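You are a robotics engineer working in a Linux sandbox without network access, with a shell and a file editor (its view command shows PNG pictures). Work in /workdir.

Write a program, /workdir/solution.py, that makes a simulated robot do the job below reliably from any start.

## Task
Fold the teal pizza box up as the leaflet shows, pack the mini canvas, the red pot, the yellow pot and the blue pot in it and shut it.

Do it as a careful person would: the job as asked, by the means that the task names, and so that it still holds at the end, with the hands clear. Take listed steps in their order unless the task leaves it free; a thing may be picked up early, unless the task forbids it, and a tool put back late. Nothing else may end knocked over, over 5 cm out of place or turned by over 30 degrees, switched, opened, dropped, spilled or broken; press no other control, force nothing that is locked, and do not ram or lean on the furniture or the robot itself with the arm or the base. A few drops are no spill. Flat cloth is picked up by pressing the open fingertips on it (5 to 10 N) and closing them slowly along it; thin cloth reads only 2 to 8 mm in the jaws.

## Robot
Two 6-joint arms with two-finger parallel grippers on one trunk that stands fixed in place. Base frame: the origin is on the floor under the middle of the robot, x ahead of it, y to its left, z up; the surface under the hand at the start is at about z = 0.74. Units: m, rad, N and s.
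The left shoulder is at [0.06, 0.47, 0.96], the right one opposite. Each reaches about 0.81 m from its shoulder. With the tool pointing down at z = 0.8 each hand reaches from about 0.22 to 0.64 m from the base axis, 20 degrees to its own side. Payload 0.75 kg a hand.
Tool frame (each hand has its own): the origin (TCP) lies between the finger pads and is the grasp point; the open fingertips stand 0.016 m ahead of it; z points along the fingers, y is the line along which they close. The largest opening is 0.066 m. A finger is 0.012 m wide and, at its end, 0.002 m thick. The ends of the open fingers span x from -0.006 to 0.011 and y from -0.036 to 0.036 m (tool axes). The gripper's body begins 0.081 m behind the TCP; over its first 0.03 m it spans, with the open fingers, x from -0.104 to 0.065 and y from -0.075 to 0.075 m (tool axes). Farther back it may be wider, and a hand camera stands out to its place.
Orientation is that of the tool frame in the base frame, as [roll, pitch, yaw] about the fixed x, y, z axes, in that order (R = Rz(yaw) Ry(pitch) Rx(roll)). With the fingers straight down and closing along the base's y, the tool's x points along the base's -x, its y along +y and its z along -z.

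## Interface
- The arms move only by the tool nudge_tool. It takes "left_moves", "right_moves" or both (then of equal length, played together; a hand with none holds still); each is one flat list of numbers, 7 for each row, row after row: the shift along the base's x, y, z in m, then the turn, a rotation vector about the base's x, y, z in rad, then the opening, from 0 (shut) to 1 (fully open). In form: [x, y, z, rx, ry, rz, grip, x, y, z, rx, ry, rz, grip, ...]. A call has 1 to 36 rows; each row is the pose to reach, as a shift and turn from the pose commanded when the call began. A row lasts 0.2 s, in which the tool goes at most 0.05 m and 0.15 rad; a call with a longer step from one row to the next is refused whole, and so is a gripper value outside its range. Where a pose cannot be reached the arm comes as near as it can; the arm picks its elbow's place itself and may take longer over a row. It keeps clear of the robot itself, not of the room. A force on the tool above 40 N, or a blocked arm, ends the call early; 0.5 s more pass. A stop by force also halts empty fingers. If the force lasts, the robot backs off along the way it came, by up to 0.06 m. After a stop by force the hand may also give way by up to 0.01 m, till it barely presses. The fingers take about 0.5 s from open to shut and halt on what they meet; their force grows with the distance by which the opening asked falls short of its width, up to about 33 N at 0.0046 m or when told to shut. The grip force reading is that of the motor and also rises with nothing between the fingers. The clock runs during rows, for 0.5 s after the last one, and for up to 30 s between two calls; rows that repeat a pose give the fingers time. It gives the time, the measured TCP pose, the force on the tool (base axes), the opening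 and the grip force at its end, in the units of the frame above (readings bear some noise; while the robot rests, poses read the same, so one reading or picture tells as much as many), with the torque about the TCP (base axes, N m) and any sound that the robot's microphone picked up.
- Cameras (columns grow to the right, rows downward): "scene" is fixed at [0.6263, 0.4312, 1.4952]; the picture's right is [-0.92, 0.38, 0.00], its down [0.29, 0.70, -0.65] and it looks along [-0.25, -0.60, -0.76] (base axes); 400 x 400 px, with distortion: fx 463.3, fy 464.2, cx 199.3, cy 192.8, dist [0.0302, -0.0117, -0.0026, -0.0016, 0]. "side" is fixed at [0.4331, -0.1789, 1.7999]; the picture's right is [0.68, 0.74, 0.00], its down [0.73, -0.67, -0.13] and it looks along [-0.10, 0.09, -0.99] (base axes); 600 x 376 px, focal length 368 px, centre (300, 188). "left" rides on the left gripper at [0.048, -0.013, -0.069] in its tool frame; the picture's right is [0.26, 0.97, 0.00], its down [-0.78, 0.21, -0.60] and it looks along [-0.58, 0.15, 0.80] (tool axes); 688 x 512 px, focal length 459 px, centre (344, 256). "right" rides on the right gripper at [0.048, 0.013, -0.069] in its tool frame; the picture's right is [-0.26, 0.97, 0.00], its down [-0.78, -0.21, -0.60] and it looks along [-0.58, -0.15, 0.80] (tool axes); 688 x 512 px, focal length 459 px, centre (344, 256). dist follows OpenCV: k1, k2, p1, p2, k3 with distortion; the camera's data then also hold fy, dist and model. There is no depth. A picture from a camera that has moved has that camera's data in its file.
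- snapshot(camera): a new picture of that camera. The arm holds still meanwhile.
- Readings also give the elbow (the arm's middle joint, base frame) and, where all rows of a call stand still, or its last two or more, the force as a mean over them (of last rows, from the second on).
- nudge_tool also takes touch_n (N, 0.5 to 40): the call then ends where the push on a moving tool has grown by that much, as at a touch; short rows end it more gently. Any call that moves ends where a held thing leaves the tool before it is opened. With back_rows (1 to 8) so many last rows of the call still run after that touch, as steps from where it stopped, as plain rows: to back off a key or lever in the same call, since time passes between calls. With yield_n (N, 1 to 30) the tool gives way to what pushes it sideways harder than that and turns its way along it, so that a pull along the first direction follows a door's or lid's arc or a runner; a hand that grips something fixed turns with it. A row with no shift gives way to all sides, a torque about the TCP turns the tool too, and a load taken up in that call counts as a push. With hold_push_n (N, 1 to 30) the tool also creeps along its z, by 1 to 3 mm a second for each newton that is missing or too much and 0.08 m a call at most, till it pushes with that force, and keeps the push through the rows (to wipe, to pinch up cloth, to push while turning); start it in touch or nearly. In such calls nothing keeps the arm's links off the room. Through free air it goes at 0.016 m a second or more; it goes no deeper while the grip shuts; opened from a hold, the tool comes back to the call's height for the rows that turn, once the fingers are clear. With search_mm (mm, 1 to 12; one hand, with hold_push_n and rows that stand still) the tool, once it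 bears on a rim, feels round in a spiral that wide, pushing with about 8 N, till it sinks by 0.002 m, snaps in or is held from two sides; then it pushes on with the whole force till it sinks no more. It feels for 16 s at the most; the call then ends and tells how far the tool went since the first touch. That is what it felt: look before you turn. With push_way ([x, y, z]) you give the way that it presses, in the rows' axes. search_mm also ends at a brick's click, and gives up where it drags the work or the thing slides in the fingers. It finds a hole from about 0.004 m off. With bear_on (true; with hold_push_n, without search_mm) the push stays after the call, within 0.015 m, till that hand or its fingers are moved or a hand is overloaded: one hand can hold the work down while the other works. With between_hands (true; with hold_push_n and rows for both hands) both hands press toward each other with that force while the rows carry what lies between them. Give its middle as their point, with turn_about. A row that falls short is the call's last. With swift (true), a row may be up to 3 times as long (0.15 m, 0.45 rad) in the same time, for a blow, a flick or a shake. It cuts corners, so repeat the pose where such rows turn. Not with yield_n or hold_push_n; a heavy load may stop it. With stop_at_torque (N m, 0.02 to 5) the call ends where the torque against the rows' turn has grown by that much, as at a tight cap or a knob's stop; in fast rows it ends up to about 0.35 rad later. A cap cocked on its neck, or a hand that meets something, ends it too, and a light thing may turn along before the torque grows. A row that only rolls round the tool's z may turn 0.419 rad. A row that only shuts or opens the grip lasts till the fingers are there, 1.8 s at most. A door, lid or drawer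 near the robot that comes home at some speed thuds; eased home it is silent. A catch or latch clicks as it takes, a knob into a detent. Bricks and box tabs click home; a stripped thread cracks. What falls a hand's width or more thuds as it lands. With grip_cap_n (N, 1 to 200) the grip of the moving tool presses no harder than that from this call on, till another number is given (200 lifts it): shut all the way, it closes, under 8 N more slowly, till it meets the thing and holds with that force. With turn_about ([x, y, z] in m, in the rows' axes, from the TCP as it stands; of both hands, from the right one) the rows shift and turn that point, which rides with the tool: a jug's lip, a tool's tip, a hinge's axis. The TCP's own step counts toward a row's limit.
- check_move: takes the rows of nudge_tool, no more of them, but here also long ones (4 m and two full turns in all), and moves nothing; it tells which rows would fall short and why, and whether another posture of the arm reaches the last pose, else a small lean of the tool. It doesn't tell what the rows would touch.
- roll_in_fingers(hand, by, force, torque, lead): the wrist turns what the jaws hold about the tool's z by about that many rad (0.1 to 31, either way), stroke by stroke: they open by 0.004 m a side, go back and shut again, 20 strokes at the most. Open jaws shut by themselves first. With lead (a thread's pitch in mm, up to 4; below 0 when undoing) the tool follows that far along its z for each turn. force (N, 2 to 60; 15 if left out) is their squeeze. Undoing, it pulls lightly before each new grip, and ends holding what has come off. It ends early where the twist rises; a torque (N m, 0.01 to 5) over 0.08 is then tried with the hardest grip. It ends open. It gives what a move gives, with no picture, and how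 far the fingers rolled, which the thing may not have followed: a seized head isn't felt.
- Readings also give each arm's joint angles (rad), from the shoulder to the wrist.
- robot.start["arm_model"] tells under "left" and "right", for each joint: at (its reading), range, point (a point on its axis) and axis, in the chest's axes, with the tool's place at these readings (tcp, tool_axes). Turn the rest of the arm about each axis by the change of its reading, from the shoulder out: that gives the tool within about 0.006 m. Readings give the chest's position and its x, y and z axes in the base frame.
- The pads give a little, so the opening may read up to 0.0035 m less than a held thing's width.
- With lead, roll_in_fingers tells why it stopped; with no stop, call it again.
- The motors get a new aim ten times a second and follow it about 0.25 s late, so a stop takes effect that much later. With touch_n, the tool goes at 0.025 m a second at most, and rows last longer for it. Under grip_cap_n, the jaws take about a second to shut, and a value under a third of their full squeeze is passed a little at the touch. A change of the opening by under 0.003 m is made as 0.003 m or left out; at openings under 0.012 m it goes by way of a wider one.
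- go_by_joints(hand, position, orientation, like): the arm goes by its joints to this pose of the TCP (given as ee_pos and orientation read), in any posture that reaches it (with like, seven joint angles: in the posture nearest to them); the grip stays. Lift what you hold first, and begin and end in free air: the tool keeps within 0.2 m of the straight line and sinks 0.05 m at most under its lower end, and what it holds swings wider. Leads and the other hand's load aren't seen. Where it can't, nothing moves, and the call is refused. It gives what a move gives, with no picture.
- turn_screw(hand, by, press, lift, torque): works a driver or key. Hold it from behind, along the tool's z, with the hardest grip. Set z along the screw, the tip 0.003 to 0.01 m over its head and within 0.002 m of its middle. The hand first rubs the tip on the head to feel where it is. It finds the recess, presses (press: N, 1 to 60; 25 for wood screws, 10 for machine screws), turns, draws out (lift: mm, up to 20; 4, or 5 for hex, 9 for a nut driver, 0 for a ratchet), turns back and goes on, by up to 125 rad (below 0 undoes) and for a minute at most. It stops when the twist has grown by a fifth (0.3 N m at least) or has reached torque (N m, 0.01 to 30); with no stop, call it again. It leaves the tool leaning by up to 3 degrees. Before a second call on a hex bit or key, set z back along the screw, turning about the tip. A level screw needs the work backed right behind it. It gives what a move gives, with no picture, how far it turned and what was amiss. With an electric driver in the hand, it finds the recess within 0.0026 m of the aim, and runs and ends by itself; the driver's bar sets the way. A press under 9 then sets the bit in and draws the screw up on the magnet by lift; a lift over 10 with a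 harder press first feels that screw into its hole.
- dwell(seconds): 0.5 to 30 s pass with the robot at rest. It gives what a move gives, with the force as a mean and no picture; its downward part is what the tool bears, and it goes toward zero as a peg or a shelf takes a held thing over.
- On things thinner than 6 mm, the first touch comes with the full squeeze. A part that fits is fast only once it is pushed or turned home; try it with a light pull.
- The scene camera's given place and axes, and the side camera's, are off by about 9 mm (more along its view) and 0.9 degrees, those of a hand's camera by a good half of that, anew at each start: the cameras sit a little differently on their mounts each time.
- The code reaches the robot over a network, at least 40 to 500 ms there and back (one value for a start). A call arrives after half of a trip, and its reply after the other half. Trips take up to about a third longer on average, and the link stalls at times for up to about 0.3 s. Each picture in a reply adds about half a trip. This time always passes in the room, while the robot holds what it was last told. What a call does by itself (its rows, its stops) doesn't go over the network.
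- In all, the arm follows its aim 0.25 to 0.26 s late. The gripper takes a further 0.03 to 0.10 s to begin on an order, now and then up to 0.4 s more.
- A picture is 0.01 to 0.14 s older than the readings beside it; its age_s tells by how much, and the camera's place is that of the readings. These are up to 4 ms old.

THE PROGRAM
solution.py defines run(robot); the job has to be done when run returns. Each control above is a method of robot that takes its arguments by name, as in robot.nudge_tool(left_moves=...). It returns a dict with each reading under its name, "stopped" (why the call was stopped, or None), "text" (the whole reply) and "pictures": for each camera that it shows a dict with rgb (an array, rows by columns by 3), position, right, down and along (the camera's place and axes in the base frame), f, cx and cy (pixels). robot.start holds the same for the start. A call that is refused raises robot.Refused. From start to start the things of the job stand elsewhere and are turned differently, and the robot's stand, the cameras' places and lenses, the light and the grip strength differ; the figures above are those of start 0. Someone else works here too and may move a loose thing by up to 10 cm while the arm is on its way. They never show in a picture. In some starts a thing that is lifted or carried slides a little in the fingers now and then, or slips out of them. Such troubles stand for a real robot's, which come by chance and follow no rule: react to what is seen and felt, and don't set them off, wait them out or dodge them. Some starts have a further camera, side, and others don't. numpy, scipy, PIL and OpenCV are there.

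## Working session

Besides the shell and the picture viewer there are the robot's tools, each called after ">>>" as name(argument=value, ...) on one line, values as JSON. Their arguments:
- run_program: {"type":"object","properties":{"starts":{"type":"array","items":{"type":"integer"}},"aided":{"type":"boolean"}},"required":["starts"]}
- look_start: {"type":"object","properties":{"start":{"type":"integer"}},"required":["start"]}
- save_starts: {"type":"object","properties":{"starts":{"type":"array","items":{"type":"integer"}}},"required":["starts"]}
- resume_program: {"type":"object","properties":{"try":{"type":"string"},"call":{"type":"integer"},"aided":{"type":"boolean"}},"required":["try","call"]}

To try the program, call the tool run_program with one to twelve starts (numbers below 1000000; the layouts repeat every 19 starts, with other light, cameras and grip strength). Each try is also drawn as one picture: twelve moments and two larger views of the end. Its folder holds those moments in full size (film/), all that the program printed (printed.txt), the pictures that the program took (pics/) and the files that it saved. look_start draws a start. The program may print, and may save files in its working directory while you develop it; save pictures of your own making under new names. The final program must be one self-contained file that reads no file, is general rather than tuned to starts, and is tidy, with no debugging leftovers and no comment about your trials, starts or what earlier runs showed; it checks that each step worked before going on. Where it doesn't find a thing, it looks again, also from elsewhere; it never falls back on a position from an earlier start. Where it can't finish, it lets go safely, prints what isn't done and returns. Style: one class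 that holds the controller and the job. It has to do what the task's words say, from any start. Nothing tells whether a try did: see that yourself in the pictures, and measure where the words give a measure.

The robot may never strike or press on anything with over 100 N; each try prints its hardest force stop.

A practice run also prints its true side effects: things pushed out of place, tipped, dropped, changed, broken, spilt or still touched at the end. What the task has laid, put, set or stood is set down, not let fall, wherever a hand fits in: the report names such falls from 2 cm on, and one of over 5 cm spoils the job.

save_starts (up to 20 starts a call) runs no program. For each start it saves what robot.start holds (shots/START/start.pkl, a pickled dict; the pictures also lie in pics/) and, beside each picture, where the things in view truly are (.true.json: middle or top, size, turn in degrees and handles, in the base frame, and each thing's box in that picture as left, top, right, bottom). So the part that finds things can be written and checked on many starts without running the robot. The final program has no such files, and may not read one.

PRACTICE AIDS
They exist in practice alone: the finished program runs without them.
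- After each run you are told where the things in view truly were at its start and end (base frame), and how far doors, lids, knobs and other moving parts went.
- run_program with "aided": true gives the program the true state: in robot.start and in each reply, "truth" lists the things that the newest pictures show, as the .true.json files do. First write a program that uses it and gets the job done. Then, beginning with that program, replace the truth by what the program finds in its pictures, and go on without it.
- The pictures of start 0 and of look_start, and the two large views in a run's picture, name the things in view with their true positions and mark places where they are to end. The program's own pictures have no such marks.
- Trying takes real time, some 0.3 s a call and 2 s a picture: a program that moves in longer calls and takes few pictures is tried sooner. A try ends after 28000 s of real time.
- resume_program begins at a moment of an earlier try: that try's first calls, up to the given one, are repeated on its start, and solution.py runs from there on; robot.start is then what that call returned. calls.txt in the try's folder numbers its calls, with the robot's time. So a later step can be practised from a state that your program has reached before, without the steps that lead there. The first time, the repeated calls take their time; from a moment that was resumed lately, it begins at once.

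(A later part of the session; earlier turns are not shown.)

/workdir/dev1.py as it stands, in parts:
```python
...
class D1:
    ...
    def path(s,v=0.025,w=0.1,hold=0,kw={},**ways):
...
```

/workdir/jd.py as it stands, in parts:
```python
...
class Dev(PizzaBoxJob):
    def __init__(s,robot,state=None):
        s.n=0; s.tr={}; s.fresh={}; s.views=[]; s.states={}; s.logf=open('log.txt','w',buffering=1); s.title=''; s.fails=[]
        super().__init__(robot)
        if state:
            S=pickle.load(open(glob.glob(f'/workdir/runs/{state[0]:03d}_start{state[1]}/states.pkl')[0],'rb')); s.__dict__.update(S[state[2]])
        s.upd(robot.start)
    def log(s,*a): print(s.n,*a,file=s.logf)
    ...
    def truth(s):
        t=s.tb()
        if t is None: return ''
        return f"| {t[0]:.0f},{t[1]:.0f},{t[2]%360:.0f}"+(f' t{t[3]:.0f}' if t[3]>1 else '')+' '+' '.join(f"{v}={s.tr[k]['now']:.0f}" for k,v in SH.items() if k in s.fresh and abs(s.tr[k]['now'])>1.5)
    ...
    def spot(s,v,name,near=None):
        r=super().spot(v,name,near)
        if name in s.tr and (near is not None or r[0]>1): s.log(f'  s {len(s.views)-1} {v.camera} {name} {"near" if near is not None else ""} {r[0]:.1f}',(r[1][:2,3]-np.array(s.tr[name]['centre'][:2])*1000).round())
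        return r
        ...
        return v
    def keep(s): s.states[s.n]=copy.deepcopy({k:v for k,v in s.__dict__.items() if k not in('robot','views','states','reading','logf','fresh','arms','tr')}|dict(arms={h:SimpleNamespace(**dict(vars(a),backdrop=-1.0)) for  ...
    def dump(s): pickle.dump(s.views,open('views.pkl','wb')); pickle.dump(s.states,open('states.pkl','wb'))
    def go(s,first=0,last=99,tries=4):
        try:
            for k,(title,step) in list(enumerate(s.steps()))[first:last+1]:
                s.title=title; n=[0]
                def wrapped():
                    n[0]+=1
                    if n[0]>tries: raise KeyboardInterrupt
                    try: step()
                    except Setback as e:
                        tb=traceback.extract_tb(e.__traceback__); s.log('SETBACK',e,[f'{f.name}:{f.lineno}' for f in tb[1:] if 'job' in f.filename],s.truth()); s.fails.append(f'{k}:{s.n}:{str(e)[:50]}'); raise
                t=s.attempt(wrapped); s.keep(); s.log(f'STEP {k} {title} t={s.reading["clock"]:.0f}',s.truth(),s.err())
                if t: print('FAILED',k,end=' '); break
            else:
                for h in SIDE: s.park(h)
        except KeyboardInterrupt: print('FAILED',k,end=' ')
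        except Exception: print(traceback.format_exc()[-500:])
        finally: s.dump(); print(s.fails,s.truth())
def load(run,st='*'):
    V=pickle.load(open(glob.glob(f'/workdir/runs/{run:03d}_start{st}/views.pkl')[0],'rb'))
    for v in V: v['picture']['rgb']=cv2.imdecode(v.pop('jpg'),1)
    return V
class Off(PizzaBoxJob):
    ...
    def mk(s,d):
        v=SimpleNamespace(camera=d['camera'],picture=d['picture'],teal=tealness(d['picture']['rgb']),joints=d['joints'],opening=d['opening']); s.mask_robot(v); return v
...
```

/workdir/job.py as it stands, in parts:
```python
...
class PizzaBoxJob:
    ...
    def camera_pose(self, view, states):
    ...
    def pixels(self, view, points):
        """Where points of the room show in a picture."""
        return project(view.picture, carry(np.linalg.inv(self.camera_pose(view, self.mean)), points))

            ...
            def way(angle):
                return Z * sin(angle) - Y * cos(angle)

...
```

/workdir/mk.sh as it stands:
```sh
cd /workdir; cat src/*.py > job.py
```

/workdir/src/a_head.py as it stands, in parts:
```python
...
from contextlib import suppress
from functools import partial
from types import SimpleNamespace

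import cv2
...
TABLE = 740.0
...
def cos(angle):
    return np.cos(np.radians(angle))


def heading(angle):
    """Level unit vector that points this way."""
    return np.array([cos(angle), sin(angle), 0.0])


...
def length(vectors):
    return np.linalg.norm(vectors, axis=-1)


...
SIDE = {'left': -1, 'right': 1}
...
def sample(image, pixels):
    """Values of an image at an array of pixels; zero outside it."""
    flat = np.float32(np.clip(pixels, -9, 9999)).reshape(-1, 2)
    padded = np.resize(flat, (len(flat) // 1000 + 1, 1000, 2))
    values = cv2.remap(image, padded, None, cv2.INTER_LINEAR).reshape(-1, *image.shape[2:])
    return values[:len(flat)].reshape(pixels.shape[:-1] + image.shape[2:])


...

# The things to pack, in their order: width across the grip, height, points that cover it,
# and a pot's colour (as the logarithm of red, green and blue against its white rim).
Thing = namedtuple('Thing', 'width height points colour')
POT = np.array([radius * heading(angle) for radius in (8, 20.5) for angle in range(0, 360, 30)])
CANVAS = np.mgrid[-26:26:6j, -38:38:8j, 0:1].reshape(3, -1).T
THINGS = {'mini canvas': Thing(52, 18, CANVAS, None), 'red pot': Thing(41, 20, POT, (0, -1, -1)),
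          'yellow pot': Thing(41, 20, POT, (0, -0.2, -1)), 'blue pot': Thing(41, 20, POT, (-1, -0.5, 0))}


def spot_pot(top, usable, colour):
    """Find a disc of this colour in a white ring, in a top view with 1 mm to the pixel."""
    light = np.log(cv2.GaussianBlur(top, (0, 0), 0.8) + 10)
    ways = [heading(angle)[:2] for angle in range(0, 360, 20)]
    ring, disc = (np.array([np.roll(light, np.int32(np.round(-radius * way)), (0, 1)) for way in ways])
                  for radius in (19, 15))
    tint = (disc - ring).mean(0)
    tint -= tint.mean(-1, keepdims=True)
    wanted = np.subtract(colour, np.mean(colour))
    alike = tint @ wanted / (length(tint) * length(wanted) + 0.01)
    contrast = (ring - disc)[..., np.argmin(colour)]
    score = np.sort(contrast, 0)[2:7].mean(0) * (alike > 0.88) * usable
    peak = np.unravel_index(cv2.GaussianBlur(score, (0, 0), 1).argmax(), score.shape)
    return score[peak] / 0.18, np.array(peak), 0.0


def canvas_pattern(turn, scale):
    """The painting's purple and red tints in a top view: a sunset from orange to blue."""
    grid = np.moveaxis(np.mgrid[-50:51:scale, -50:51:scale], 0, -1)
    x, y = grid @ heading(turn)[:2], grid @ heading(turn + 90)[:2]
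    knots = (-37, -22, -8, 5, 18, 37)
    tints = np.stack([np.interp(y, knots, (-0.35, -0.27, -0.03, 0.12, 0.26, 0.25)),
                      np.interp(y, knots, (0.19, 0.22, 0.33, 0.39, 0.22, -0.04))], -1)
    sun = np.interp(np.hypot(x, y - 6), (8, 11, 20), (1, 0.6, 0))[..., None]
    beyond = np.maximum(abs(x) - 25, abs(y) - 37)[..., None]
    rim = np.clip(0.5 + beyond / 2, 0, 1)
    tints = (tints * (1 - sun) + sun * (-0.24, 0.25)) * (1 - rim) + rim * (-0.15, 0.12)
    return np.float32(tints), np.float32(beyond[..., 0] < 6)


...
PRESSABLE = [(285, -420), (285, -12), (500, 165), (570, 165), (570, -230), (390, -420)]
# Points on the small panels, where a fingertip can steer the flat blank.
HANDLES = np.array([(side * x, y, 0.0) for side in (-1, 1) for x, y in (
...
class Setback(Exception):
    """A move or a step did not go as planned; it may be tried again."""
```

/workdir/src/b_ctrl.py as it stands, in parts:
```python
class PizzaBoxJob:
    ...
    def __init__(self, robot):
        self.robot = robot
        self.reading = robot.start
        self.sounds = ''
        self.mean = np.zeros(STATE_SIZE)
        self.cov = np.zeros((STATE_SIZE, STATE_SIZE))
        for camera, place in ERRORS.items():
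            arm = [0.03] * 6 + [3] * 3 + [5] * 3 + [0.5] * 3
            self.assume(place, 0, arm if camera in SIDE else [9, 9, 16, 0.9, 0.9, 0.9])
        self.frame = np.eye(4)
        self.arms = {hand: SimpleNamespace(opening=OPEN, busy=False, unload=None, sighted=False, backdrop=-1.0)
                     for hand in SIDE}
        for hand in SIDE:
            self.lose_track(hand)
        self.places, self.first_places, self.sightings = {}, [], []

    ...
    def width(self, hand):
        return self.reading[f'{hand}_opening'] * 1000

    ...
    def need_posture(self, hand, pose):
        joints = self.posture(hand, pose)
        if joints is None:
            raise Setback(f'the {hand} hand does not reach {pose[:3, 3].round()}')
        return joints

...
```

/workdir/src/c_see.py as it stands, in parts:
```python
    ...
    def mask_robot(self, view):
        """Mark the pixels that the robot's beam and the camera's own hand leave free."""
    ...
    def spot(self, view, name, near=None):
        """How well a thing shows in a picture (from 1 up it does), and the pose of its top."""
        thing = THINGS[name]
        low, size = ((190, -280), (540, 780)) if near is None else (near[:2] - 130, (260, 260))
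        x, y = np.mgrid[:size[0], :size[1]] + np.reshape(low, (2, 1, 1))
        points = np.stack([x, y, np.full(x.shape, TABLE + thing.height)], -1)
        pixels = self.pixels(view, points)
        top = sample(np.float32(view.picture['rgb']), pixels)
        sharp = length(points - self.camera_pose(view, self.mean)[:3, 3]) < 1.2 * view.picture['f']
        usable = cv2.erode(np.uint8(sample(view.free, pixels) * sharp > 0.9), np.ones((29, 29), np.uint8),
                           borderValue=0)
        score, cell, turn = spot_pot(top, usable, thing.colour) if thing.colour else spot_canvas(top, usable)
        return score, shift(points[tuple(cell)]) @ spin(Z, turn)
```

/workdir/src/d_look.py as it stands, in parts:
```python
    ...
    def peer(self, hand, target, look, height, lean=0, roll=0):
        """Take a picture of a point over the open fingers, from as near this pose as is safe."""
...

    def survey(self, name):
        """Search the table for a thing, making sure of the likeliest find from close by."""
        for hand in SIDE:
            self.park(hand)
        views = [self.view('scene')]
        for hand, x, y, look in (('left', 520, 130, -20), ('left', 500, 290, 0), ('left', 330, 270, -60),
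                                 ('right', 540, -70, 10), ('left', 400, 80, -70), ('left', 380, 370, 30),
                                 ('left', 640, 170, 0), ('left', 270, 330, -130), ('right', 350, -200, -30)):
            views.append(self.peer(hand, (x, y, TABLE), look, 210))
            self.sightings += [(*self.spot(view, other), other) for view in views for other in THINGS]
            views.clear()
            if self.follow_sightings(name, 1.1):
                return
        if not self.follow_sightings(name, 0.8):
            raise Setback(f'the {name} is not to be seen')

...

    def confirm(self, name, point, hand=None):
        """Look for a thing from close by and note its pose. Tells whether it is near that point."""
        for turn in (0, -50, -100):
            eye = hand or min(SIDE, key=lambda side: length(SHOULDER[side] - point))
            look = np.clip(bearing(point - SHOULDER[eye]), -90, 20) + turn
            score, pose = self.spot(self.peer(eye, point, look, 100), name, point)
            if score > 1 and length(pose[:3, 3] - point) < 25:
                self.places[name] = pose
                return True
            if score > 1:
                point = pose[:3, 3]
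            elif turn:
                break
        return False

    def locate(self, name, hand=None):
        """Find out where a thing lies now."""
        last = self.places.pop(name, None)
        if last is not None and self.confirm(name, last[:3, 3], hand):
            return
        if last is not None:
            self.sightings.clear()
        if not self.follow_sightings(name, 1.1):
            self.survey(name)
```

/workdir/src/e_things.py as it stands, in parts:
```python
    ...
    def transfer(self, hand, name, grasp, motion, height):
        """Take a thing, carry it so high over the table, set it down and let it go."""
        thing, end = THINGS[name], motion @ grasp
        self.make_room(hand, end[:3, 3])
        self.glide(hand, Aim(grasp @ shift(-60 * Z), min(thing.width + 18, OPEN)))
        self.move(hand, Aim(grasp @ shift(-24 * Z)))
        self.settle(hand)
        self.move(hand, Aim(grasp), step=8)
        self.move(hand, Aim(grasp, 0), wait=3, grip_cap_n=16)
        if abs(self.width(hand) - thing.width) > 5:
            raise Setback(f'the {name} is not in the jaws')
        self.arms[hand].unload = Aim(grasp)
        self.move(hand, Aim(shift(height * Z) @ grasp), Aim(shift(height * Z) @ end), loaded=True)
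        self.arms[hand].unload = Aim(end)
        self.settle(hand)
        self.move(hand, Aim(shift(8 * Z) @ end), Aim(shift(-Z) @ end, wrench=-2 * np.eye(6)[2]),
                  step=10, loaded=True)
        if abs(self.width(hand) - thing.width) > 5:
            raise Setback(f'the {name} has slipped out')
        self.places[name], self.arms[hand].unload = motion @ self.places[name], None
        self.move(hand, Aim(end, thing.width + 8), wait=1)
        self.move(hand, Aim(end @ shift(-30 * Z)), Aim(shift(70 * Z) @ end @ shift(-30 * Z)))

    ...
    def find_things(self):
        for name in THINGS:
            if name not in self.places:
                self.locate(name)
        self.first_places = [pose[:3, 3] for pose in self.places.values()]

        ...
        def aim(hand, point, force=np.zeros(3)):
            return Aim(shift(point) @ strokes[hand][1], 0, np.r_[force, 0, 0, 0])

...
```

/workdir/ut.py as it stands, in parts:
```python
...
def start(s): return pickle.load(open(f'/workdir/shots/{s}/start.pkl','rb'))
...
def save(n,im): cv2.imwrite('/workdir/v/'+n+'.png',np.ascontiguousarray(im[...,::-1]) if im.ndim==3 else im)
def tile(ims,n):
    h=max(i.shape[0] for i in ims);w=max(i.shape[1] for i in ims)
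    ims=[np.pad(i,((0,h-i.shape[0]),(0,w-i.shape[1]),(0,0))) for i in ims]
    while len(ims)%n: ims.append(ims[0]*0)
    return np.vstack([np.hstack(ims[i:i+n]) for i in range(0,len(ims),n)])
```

```bash
cd /workdir; python - <<'E'
import re
s=open('src/a_head.py').read()
old=s[s.index('def spot_pot('):s.index('def canvas_pattern(')]
new='''def spot_pot(top, usable, colour):
    """Find a disc of this colour in a white ring, in a top view with 1 mm to the pixel."""
    light = np.log(cv2.GaussianBlur(top, (0, 0), 0.8) + 10)
    ways = [heading(angle)[:2] for angle in range(0, 360, 20)]
    disc, ring, outside = (np.array([np.roll(light, np.int32(np.round(-radius * way)), (0, 1)) for way in ways])
                           for radius in (15, 19, 23.5))
    tint = (disc - ring).mean(0)
    tint -= tint.mean(-1, keepdims=True)
    wanted = np.subtract(colour, np.mean(colour))
    alike = tint @ wanted / (length(tint) * length(wanted) + 0.002)
    inner = np.sort((ring - disc)[..., np.argmin(colour)], 0)[2:7].mean(0)
    outer = np.sort((ring - outside).max(-1), 0)[6:11].mean(0)
    score = np.minimum(inner / 0.06, outer / 0.08) * (alike > 0.88) * usable
    peak = np.unravel_index(cv2.GaussianBlur(inner * (score > score.max() / 2), (0, 0), 1).argmax(), score.shape)
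    return score.max(), np.array(peak), 0.0


'''
s=s.replace(old,new); open('src/a_head.py','w').write(s)
E
sh mk.sh; cat > potev.py <<'E'
from jd import *
import sys
R={}
t0=time.process_time(); n=0
for run,sts in((63,(19,20,21,22,23,26,29,31,32,33)),(64,(36,38,50,52))):
    for st in sts:
        V=load(run,st); o=Off()
        for i,d in enumerate(V):
            if d['camera'] not in SIDE: continue
            if run==64 and 'things' not in d['title'] and 'room' not in d['title']: continue
            o.mean=d['mean']; o.cov=d['cov']; v=o.mk(d); cam=o.camera_pose(v,o.mean)
            if cam[2,2]>-.6: continue
            for name in list(THINGS)[1:]:
                if name not in V[-1]['truth']: continue
                c=np.array(d['truth'].get(name,V[-1]['truth'][name])['centre'])*1000; c[2]=TABLE+20
                sc,pose=o.spot(v,name); n+=1
                e=length((pose[:3,3]-c)[:2])
                px=o.pixels(v,c+21*np.array([X,-X,Y,-Y])); vis=sample(v.free,px).min()>.9 and length(c-cam[:3,3])<540
                R.setdefault(name,[]).append((st,i,vis,sc,e))
print((time.process_time()-t0)/n)
for k,L in R.items():
    print(k); print(' hit',' '.join(f'{st}:{sc:.1f}' for st,i,vis,sc,e in L if e<45 and vis))
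    print(' miss',' '.join(f'{st}/{i}:{sc:.1f}' for st,i,vis,sc,e in L if e>=45 and vis))
    print(' false',' '.join(f'{st}/{i}:{sc:.1f}' for st,i,vis,sc,e in L if e>=45 and sc>.6))
E
python potev.py
```

```text
0.49168269974672485
red pot
 hit 20:11.4 20:21.1 21:0.2 22:1.0 22:1.2 23:9.9 23:12.7 26:0.5 26:2.8 29:3.9 29:5.0 32:5.2 32:4.5 32:8.6 33:20.0 33:18.6 33:18.9 36:15.4 36:17.4 36:15.3 36:13.1 38:12.7 38:10.4 38:14.1 38:12.1 50:7.9 50:9.5 50:7.8 52:18.1 52:19.6 52:22.8 52:19.8 52:18.9 52:19.4 52:21.7 52:19.4 52:18.9 52:19.8 52:22.2 52:17.8
 miss 22/6:0.1 23/2:0.3 26/6:0.1 31/8:0.1 31/12:0.1
 false 19/18:0.7 20/2:0.6 21/13:0.6 21/24:1.4 23/15:0.7 32/13:0.7 32/24:0.9 33/5:1.2 33/6:0.7 33/14:0.7 33/23:1.0 52/22:1.1 52/25:0.9 52/29:1.1 52/39:1.3
yellow pot
 hit 20:11.6 22:19.6 23:6.5 23:4.5 26:9.0 29:0.0 31:7.5 31:1.9 32:0.1 32:5.6 36:13.4 36:13.0 36:12.7 38:3.6 38:4.5 50:9.5 50:10.3 50:9.1 50:10.4 52:1.7 52:2.2
 miss 21/21:0.5 26/5:0.3 26/24:0.2 29/5:0.1 32/8:0.1 52/31:1.0 52/41:0.9
 false 20/2:1.6 20/10:0.6 20/21:0.6 20/22:1.0 21/24:0.9 26/7:1.4 32/22:5.6 33/2:0.7 33/5:0.8 33/6:1.1 33/22:1.4 33/23:1.5 36/23:0.7 36/24:1.5 36/25:1.0 36/28:0.7 38/25:1.2 38/26:1.6 38/29:1.7 38/30:1.3 38/31:1.5 38/32:1.4 52/22:1.6 52/23:2.4 52/25:1.9 52/26:0.8 52/29:1.5 52/30:1.0 52/31:1.0 52/33:1.8 52/39:2.0 52/40:1.0 52/41:0.9 52/43:1.9 52/48:1.7 52/49:2.1
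blue pot
 hit 19:11.1 20:14.2 20:22.0 22:3.9 23:7.7 23:1.1 32:14.2 33:19.4 33:4.2 36:16.2 36:18.1 38:12.8 38:15.2 38:15.8 50:8.8 50:8.9 50:10.2 52:16.4 52:22.1 52:19.6 52:21.7 52:19.5
 miss 21/12:0.3 26/9:0.1 29/5:0.2 31/8:0.0
 false 20/1:0.6 20/10:0.6 20/13:0.7 20/15:0.6 20/16:0.7 20/17:0.8 20/19:0.7 21/1:0.6 21/13:0.7 21/14:0.6 21/19:0.7 22/15:0.8 22/18:0.7 23/1:0.9 23/5:0.8 23/7:1.0 23/10:1.4 23/13:1.1 23/14:1.0 23/15:1.2 23/17:1.1 23/18:0.7 23/19:1.0 23/21:0.6 23/24:0.8 26/5:0.7 26/7:0.7 26/24:0.6 29/1:0.8 29/18:0.7 29/24:0.8 31/7:0.7 31/21:0.9 31/24:0.6 33/1:0.8 33/5:1.1 33/6:0.7 33/7:0.7 33/10:0.9 33/13:1.0 33/14:0.8 33/15:0.7 33/17:0.6 33/18:0.9 33/19:0.8 33/24:0.6 36/25:0.8 36/30:0.6 38/30:0.7 38/31:1.2 52/23:0.6 52/33:0.7 52/36:0.8 52/37:0.9 52/42:0.6 52/43:0.8 52/46:0.8 52/47:0.9 52/48:0.8 52/49:0.7
```

```bash
cd /workdir; cat > potv.py <<'E'
from jd import *
I=[]
for st,i,name in[(20,2,'y'),(26,7,'y'),(32,22,'y'),(33,23,'y'),(36,24,'y'),(38,26,'y'),(38,29,'y'),(52,22,'y'),(52,23,'y'),(52,25,'y'),(52,39,'y'),(52,49,'y'),(21,21,'Y'),(26,5,'Y'),(26,24,'Y'),(52,31,'Y'),(52,41,'Y'),(22,6,'R'),(23,2,'R'),(31,8,'R'),(31,12,'R'),(21,12,'B'),(26,9,'B'),(29,5,'B')]:
    d=load(63 if st<34 else 64,st)[i]; o=Off(); o.mean=d['mean']; o.cov=d['cov']; v=o.mk(d)
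    nm={'y':'yellow pot','r':'red pot','b':'blue pot'}[name.lower()]
    if name.islower(): sc,pose=o.spot(v,nm); c=pose[:3,3]
    else: c=np.array(d['truth'][nm]['centre'])*1000; c[2]=760
    x,y=np.mgrid[-50:50,-50:50]; P=np.stack([x+c[0],y+c[1],0*x+c[2]],-1); px=o.pixels(v,P)
    top=(sample(v.picture['rgb'],px)*(.5+.5*sample(v.free,px))[...,None]).astype(np.uint8); im=cv2.resize(top,None,fx=1.8,fy=1.8); cv2.putText(im,f'{st}/{i} {name} {c[0]:.0f},{c[1]:.0f}',(1,12),0,.45,(0,255,255),1); I.append(im)
ut.save('a',ut.tile(I,6))
E
python potv.py
```

```text
(no output)
```

View /workdir/v/a.png

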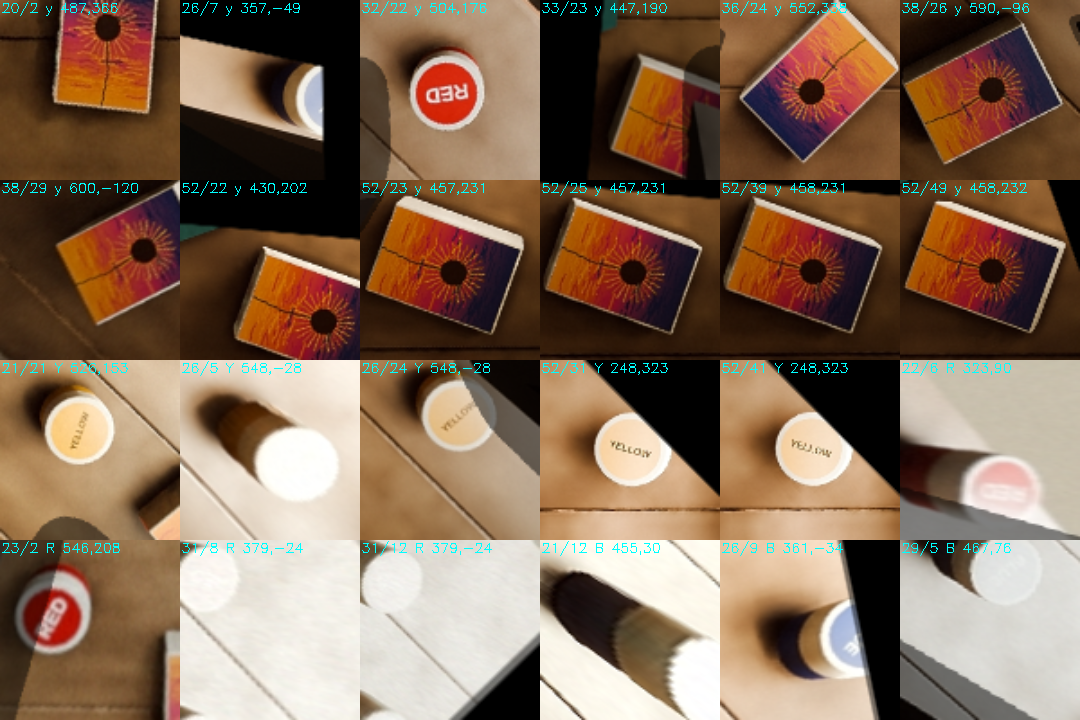

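```bash
cd /workdir; python - <<'E'
s=open('src/a_head.py').read()
old=s[s.index('def spot_pot('):s.index('def canvas_pattern(')]
new='''def spot_pot(top, usable, colour):
    """Find a disc of this colour in a white ring, in a top view with 1 mm to the pixel."""
    light = np.log(cv2.GaussianBlur(top, (0, 0), 0.8) + 10)
    ways = np.array([heading(angle)[:2] for angle in range(0, 360, 20)])
    bright = cv2.morphologyEx(light.min(-1), cv2.MORPH_TOPHAT, np.ones((7, 7), np.uint8))
    hoop = np.float32(abs(length(np.mgrid[-21:22, -21:22].T) - 19) < 1.5)
    likely = cv2.filter2D(np.minimum(bright, 0.12), -1, hoop) * usable
    cells = np.argwhere(likely >= max(np.quantile(likely, 0.99), 1e-3))
    if not len(cells):
        return 0.0, np.zeros(2, int), 0.0
    disc, ring, outside = (sample(light, np.flip(cells[:, None] + radius * ways, -1)) for radius in (15, 19, 23.5))
    tint = (disc - ring).mean(1)
    tint -= tint.mean(-1, keepdims=True)
    wanted = np.subtract(colour, np.mean(colour))
    alike = tint @ wanted > cos(20) * length(tint) * length(wanted)
    white = np.ptp(ring.mean(1), axis=-1) < 0.6
    inner = np.sort((ring - disc)[..., np.argmin(colour)])[:, 2:7].mean(1)
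    outer = np.sort((ring - outside).max(-1))[:, 7:12].mean(1)
    score = np.minimum(inner / 0.06, outer / 0.08) * alike * white
    best = np.argmax(inner * (score >= score.max() / 2))
    return score.max(), cells[best], 0.0


'''
s=s.replace(old,new).replace("POT, (0, -1, -1))","POT, (0, -0.9, -1))").replace("POT, (0, -0.2, -1))","POT, (0, -0.3, -1))").replace("POT, (-1, -0.5, 0))","POT, (-1, -0.6, 0))"); open('src/a_head.py','w').write(s)
E
sh mk.sh; python potev.py
```

```text
0.08684847288791848
red pot
 hit 20:23.1 22:1.3 22:1.3 23:0.5 23:10.7 23:13.2 26:0.5 26:3.0 29:3.6 29:5.3 32:5.2 32:4.5 32:9.3 33:20.6 33:19.0 33:18.8 36:15.9 36:18.3 36:16.0 36:13.8 38:13.6 38:10.7 38:14.9 38:12.0 50:8.1 50:10.4 50:8.1 52:18.4 52:19.7 52:22.3 52:19.9 52:19.2 52:19.4 52:21.8 52:19.5 52:18.9 52:19.7 52:22.1 52:18.0
 miss 20/18:0.1 21/12:0.1 22/6:0.2 26/6:0.4 31/8:0.1 31/12:0.2
 false 19/18:0.8 20/14:0.7 20/15:0.8 20/23:0.7 21/13:1.2 21/21:0.8 21/24:2.8 23/14:0.6 23/15:0.8 23/19:0.7 26/5:0.7 26/7:2.1 26/22:0.6 29/13:2.9 32/13:1.0 32/24:1.5 33/14:0.7 36/22:0.6 36/30:0.8 36/31:0.6 52/22:0.7 52/49:0.8
yellow pot
 hit 20:11.4 22:19.3 23:6.6 23:4.1 26:8.6 29:-0.0 31:7.2 31:2.6 32:5.5 36:13.0 36:12.5 36:12.4 38:3.5 38:4.2 50:9.9 50:10.5 50:9.3 50:10.8 52:1.6 52:2.2
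 miss 21/21:0.7 26/5:0.3 26/24:0.1 29/5:0.2 32/5:0.2 32/8:0.1 52/31:-0.0 52/41:-0.0
 false 19/21:0.6 19/24:0.6 20/21:0.7 21/13:0.9 21/21:0.7 21/24:0.7 26/7:3.3 29/13:2.9 29/24:0.6
blue pot
 hit 19:12.1 20:15.3 20:22.3 21:-0.0 22:4.1 23:8.3 23:1.1 32:14.4 33:19.9 33:4.2 36:17.0 36:18.4 38:13.2 38:15.5 38:16.6 50:9.0 50:9.7 50:10.7 52:15.9 52:22.2 52:19.5 52:21.7 52:19.3
 miss 26/9:-0.0 29/5:0.2 31/8:-0.0
 false 20/2:0.9 20/23:0.9 23/17:0.8 23/24:0.8 26/5:0.8 33/7:0.6 33/14:0.7 33/19:0.6 36/23:0.8 36/25:0.7 38/25:0.9 38/30:0.6 38/31:0.9 52/47:0.7
```

```bash
cd /workdir; sed -i "s/^for st,i,name in\[.*\]:/for st,i,name in eval(sys.argv[1]):/; s/^from jd import \*/from jd import *\nimport sys/" potv.py; python potv.py "[(21,24,'r'),(29,13,'r'),(26,7,'y'),(32,24,'r'),(21,13,'r'),(20,18,'R'),(21,21,'y'),(21,21,'Y'),(22,5,'R'),(23,2,'R'),(52,31,'Y'),(52,32,'y')]"; python - <<'E'
import sys; sys.path.insert(0,'/workdir')
from jd import *
d=load(63,21)[21]; o=Off(); o.mean=d['mean']; o.cov=d['cov']; v=o.mk(d)
c=np.array(d['truth']['yellow pot']['centre'])*1000; c[2]=760
x,y=np.mgrid[-50:50,-50:50]; P=np.stack([x+c[0],y+c[1],0*x+c[2]],-1); px=o.pixels(v,P)
top=sample(v.picture['rgb'],px)
print(top[33,20:70].T)
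E
```

```text
[[ 23  20  62  90  92  98 215 239 241 243 241 250 251 252 254 253 250 252 252 255 255 254 253 255 239 210 234 210 234 255 254 254 255 255 255 255 254 255 252 255 252
  253 235 197 206 207 207 207 208 208]
 [  9   2  29  54  62  74 201 232 230 218 200 204 207 209 210 209 208 212 211 217 214 214 214 218 200 170 196 173 199 222 223 222 225 226 227 227 226 229 230 247 246
  248 229 174 182 180 180 180 181 182]
 [  4   0  10  21  33  48 181 214 211 180 134 127 129 134 138 139 140 143 145 152 152 152 154 157 135 104 136 119 146 172 175 178 181 183 186 187 186 192 197 228 235
  239 215 142 148 147 147 148 148 148]]
```

View /workdir/v/a.png

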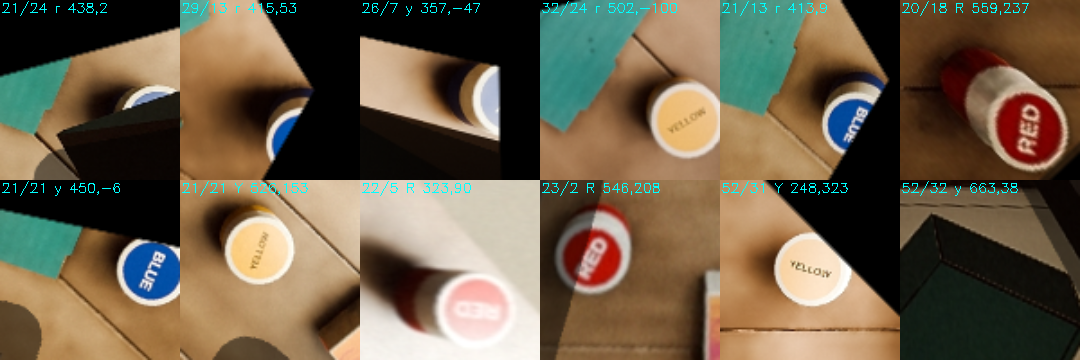

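```bash
cd /workdir; python - <<'E'
s=open('src/a_head.py').read()
s=s.replace("np.minimum(inner / 0.06, outer / 0.08)","np.minimum(inner / 0.075, outer / 0.1)")
s=s.replace("from functools import partial\n","from functools import partial\nfrom itertools import cycle, islice\n")
s=s.replace("""# The things to pack, in their order: width across the grip, height, points that cover it,
# and a pot's colour (as the logarithm of red, green and blue against its white rim).
Thing = namedtuple('Thing', 'width height points colour')""","""# The things to pack, in their order: width, the opening read when it is held, height, points that
# cover it, and a pot's colour (as the logarithm of red, green and blue against its white rim).
Thing = namedtuple('Thing', 'width grip height points colour')""")
s=s.replace("Thing(52, 18,","Thing(52, 46, 18,").replace("Thing(41, 20,","Thing(41, 40, 20,")
s=s.replace("# Points on the small panels,","""# Views that cover the table: the hand, the point it looks at and the way it looks.
OUTLOOKS = [('left', 520, 130, -20), ('left', 500, 290, 0), ('left', 310, 300, -70), ('right', 550, -70, 10),
            ('left', 400, 60, -70), ('left', 400, 380, 20), ('left', 640, 150, -10), ('left', 250, 340, -130),
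            ('right', 400, -180, -30), ('left', 480, 300, -100), ('left', 520, -20, -60)]
# Points on the small panels,""")
open('src/a_head.py','w').write(s)
s=open('src/b_ctrl.py').read()
s=s.replace("self.places, self.first_places, self.sightings = {}, [], []","self.places, self.first_places, self.outlooks = {}, [], cycle(OUTLOOKS)")
open('src/b_ctrl.py','w').write(s)
s=open('src/c_see.py').read()
old=s[s.index("        usable = cv2.erode("):s.index("        score, cell, turn = spot_pot")]
s=s.replace(old,"""        usable = cv2.distanceTransform(np.uint8(sample(view.free, pixels) * sharp > 0.9), cv2.DIST_L2, 3) > 18
""")
open('src/c_see.py','w').write(s)
s=open('src/d_look.py').read()
old=s[s.index("    def survey("):s.index("    def confirm(")]
s=s.replace(old,'''    def survey(self, name):
        """Search the table for a thing, and note the other things that show on the way."""
        sightings = []
        for hand, x, y, look in islice(self.outlooks, len(OUTLOOKS)):
            view = self.peer(hand, (x, y, TABLE), look, 210)
            finds = {other: self.spot(view, other) for other in THINGS if other not in self.places}
            self.places.update({other: pose for other, (score, pose) in finds.items() if score > 1})
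            if name in self.places:
                return
            sightings.append(finds[name])
        if not self.confirm(name, max(sightings, key=lambda sighting: sighting[0])[1][:3, 3]):
            raise Setback(f'the {name} is not to be seen')

''')
old=s[s.index("    def locate("):]
s=s.replace(old,'''    def locate(self, name, hand=None):
        """Find out exactly where a thing lies now."""
        for _ in range(3):
            if name not in self.places:
                self.survey(name)
            if self.confirm(name, self.places.pop(name)[:3, 3], hand):
                return
        raise Setback(f'the {name} is not to be seen from close by')

''')
open('src/d_look.py','w').write(s)
s=open('src/e_things.py').read()
s=s.replace("""            if name not in self.places:
                self.locate(name)""","""            if name not in self.places:
                self.survey(name)""").replace("abs(self.width(hand) - thing.width) > 5","abs(self.width(hand) - thing.grip) > 6")
open('src/e_things.py','w').write(s)
s=open('jd.py').read()
s=s.replace("""t={s.reading["clock"]:.0f}'""","""t={s.reading["clock"]:.0f} wall={time.time()-s.t0:.0f} cpu={time.process_time():.0f}'""").replace("s.n=0; s.tr={};","s.t0=time.time(); s.n=0; s.tr={};").replace("('robot','views','states','reading','logf','fresh','arms','tr')","('robot','views','states','reading','logf','fresh','arms','tr','outlooks','t0')")
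open('jd.py','w').write(s)
E
sh mk.sh; cat mock.py | head -60; cat > cover.py <<'E'
from jd import *
class M(Off):
    def make_room(s,*a): pass
    def move(s,*a,**k): pass
    def glide(s,h,aim): s.j=s.need_posture(h,aim.pose)
    def view(s,h):
        p=s.robot.start['pictures'][h]; v=SimpleNamespace(camera=h,picture=p,teal=np.zeros(p['rgb'].shape[:2]),joints=s.j,opening=66); s.mask_robot(v); return v
m=M(); x,y=np.mgrid[190:730,-280:500]; P=np.stack([x,y,0*x+760],-1); I=[]; tot=0
for h,a,b,l in OUTLOOKS:
    v=m.peer(h,(a,b,TABLE),l,210); px=m.pixels(v,P); sharp=length(P-m.camera_pose(v,m.mean)[:3,3])<1.2*v.picture['f']
    u=cv2.distanceTransform(np.uint8(sample(v.free,px)*sharp>.9),cv2.DIST_L2,3)>18
    tot=tot+u; im=np.dstack([u*120,np.minimum(tot,3)*80,0*u]).astype(np.uint8)
    for s in range(19):
        for k,t in ut.truth(s).items():
            if k in THINGS: cv2.circle(im,(int(t['centre'][1]*1000+280),int(t['centre'][0]*1000-190)),5,(255,255,255),-1)
    I.append(cv2.resize(im[::-1,::-1],None,fx=.4,fy=.4))
ut.save('a',ut.tile(I,4))
E
python cover.py
```

```text
from plan import *
class Mock(Off):
    "perfect robot; records reach margins and clearance"
    def __init__(s): super().__init__(); s.rec=[]; s.tag=''
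    def call(s,control,**k): s.sounds='click'; return {}
    def joints(s,h): return s.arms[h].joints if hasattr(s.arms[h],'joints') else super().joints(h)
    def anchor(s,h): s.arms[h].adrift=False
    def send(s,rows,**k): pass
    def settle(s,*h): pass
    def command(s,h,q,o,w):
        r=super().command(h,q,o,w); s.rec.append((s.tag,h,q,s.goal(h),s.goal(OTHER[h]),o)); return r
    def clamp(s,h,aim,*a): s.move(h,aim._replace(opening=0))
    def width(s,h): return s.w
    def squeeze(s,h): return 9
    def view(s,*a): pass
    def track_box(s,*a): pass
    def locate(s,*a): pass
    def slide_blank(s,place,*a): s.suppose_box(np.array(place)+s.off)
    def lift_side(s,n):
        s.w=7; s.reading=dict(s.reading); s.reading['right_torque']=np.zeros(3); super().lift_side(n); s.w=9
    def transfer(s,h,n,*a): s.w=THINGS[n].width; super().transfer(h,n,*a); s.w=9
BODY=np.array([(x,y,z) for x in(-108,61) for y in(-75,75) for z in(-96,-126)]+[(0,0,0),(0,0,-214)])
def go(off=(0,0,0),st=17,verbose=True):
    s=Mock(); s.off=np.array(off); s.w=9; b,I,L=layout(st); s.suppose_box(b)
    s.places={n:shift((p[0],p[1],TABLE+THINGS[n].height))@spin(Z,p[2]) for n,p in I.items()}; out=[]
    for title,step in list(s.steps())[3:]:
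        s.tag=title
        try: step()
        except Setback as e: out.append(f'{title}: {e}'); s.let_go()
    if verbose:
        for t in dict.fromkeys(r[0] for r in s.rec):
            for h in SIDE:
                R=[r for r in s.rec if r[0]==t and r[1]==h]
                if not R: continue
                Q=np.array([r[2] for r in R]); m=np.minimum(Q-JOINT_LOW,JOINT_HIGH-Q).min(0); P=carry(np.array([r[3] for r in R]),BODY).reshape(-1,3)
                leaf=((P[:,:2]-(513,-360))@(-.73,.68)+(P[:,2]-740)*.3).min(); beam=np.maximum(P[:,0]-195,P[:,2]-835).min()
                print(f'{t:28s}{h[0]} rows {len(R):4d} margins',m.round(2),f'leaf {leaf:.0f} beam {beam:.0f} xmax {P[:,0].max():.0f} zbody {P.reshape(-1,10,3)[:,:8,2].min()-740:.0f}')
    return out
if __name__=='__main__': print(go())
```

View /workdir/v/a.png

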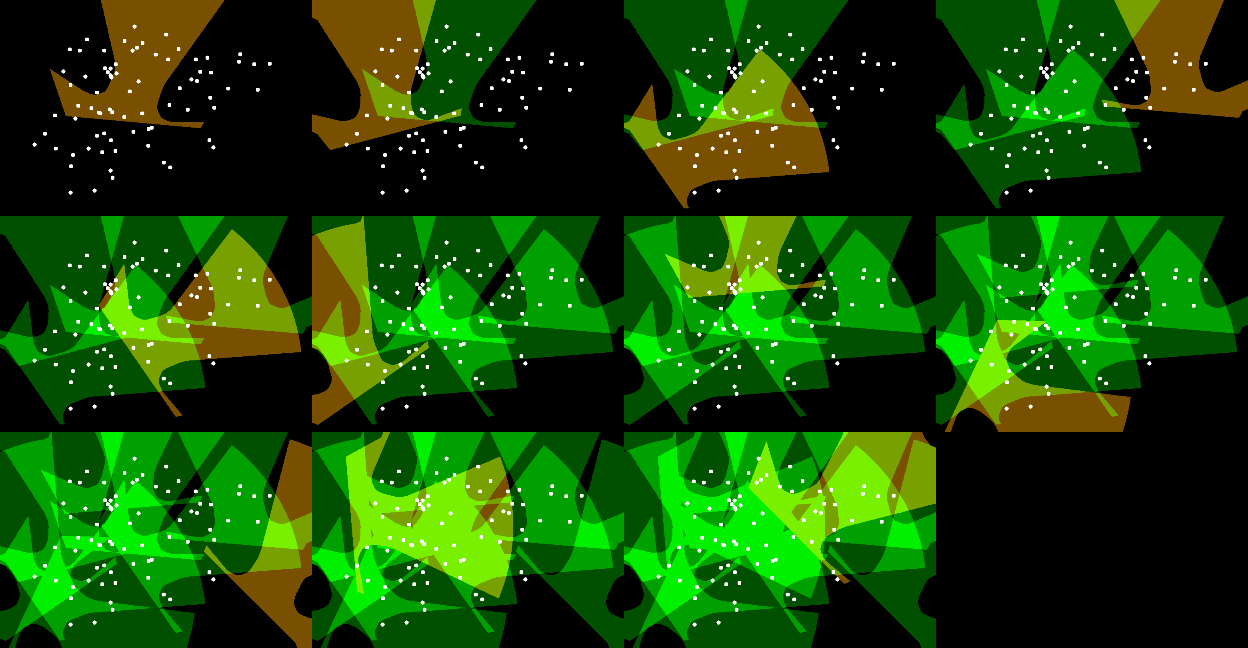

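```bash
cd /workdir; python - <<'E'
s=open('src/a_head.py').read()
old=s[s.index("OUTLOOKS = ["):s.index("# Points on the small panels,")]
s=s.replace(old,"""OUTLOOKS = [('left', 480, 300, -100), ('left', 310, 300, -70), ('left', 520, -20, -60), ('left', 500, 290, 0),
            ('left', 640, 150, -10), ('left', 400, 380, 20), ('left', 400, 60, -70), ('left', 250, 340, -130),
            ('right', 550, -70, 10), ('left', 520, 130, -20), ('right', 400, -180, -30)]
""")
open('src/a_head.py','w').write(s)
E
sh mk.sh; cat > solution.py <<'E'
import os,sys; sys.path.insert(0,'/workdir')
os.environ['OMP_NUM_THREADS']=os.environ['OPENBLAS_NUM_THREADS']='1'
from jd import *
cv2.setNumThreads(1)
def run(robot):
    Dev(robot).go(0,99,tries=2)
E
python -c "import jd"
```

```text
(no output)
```

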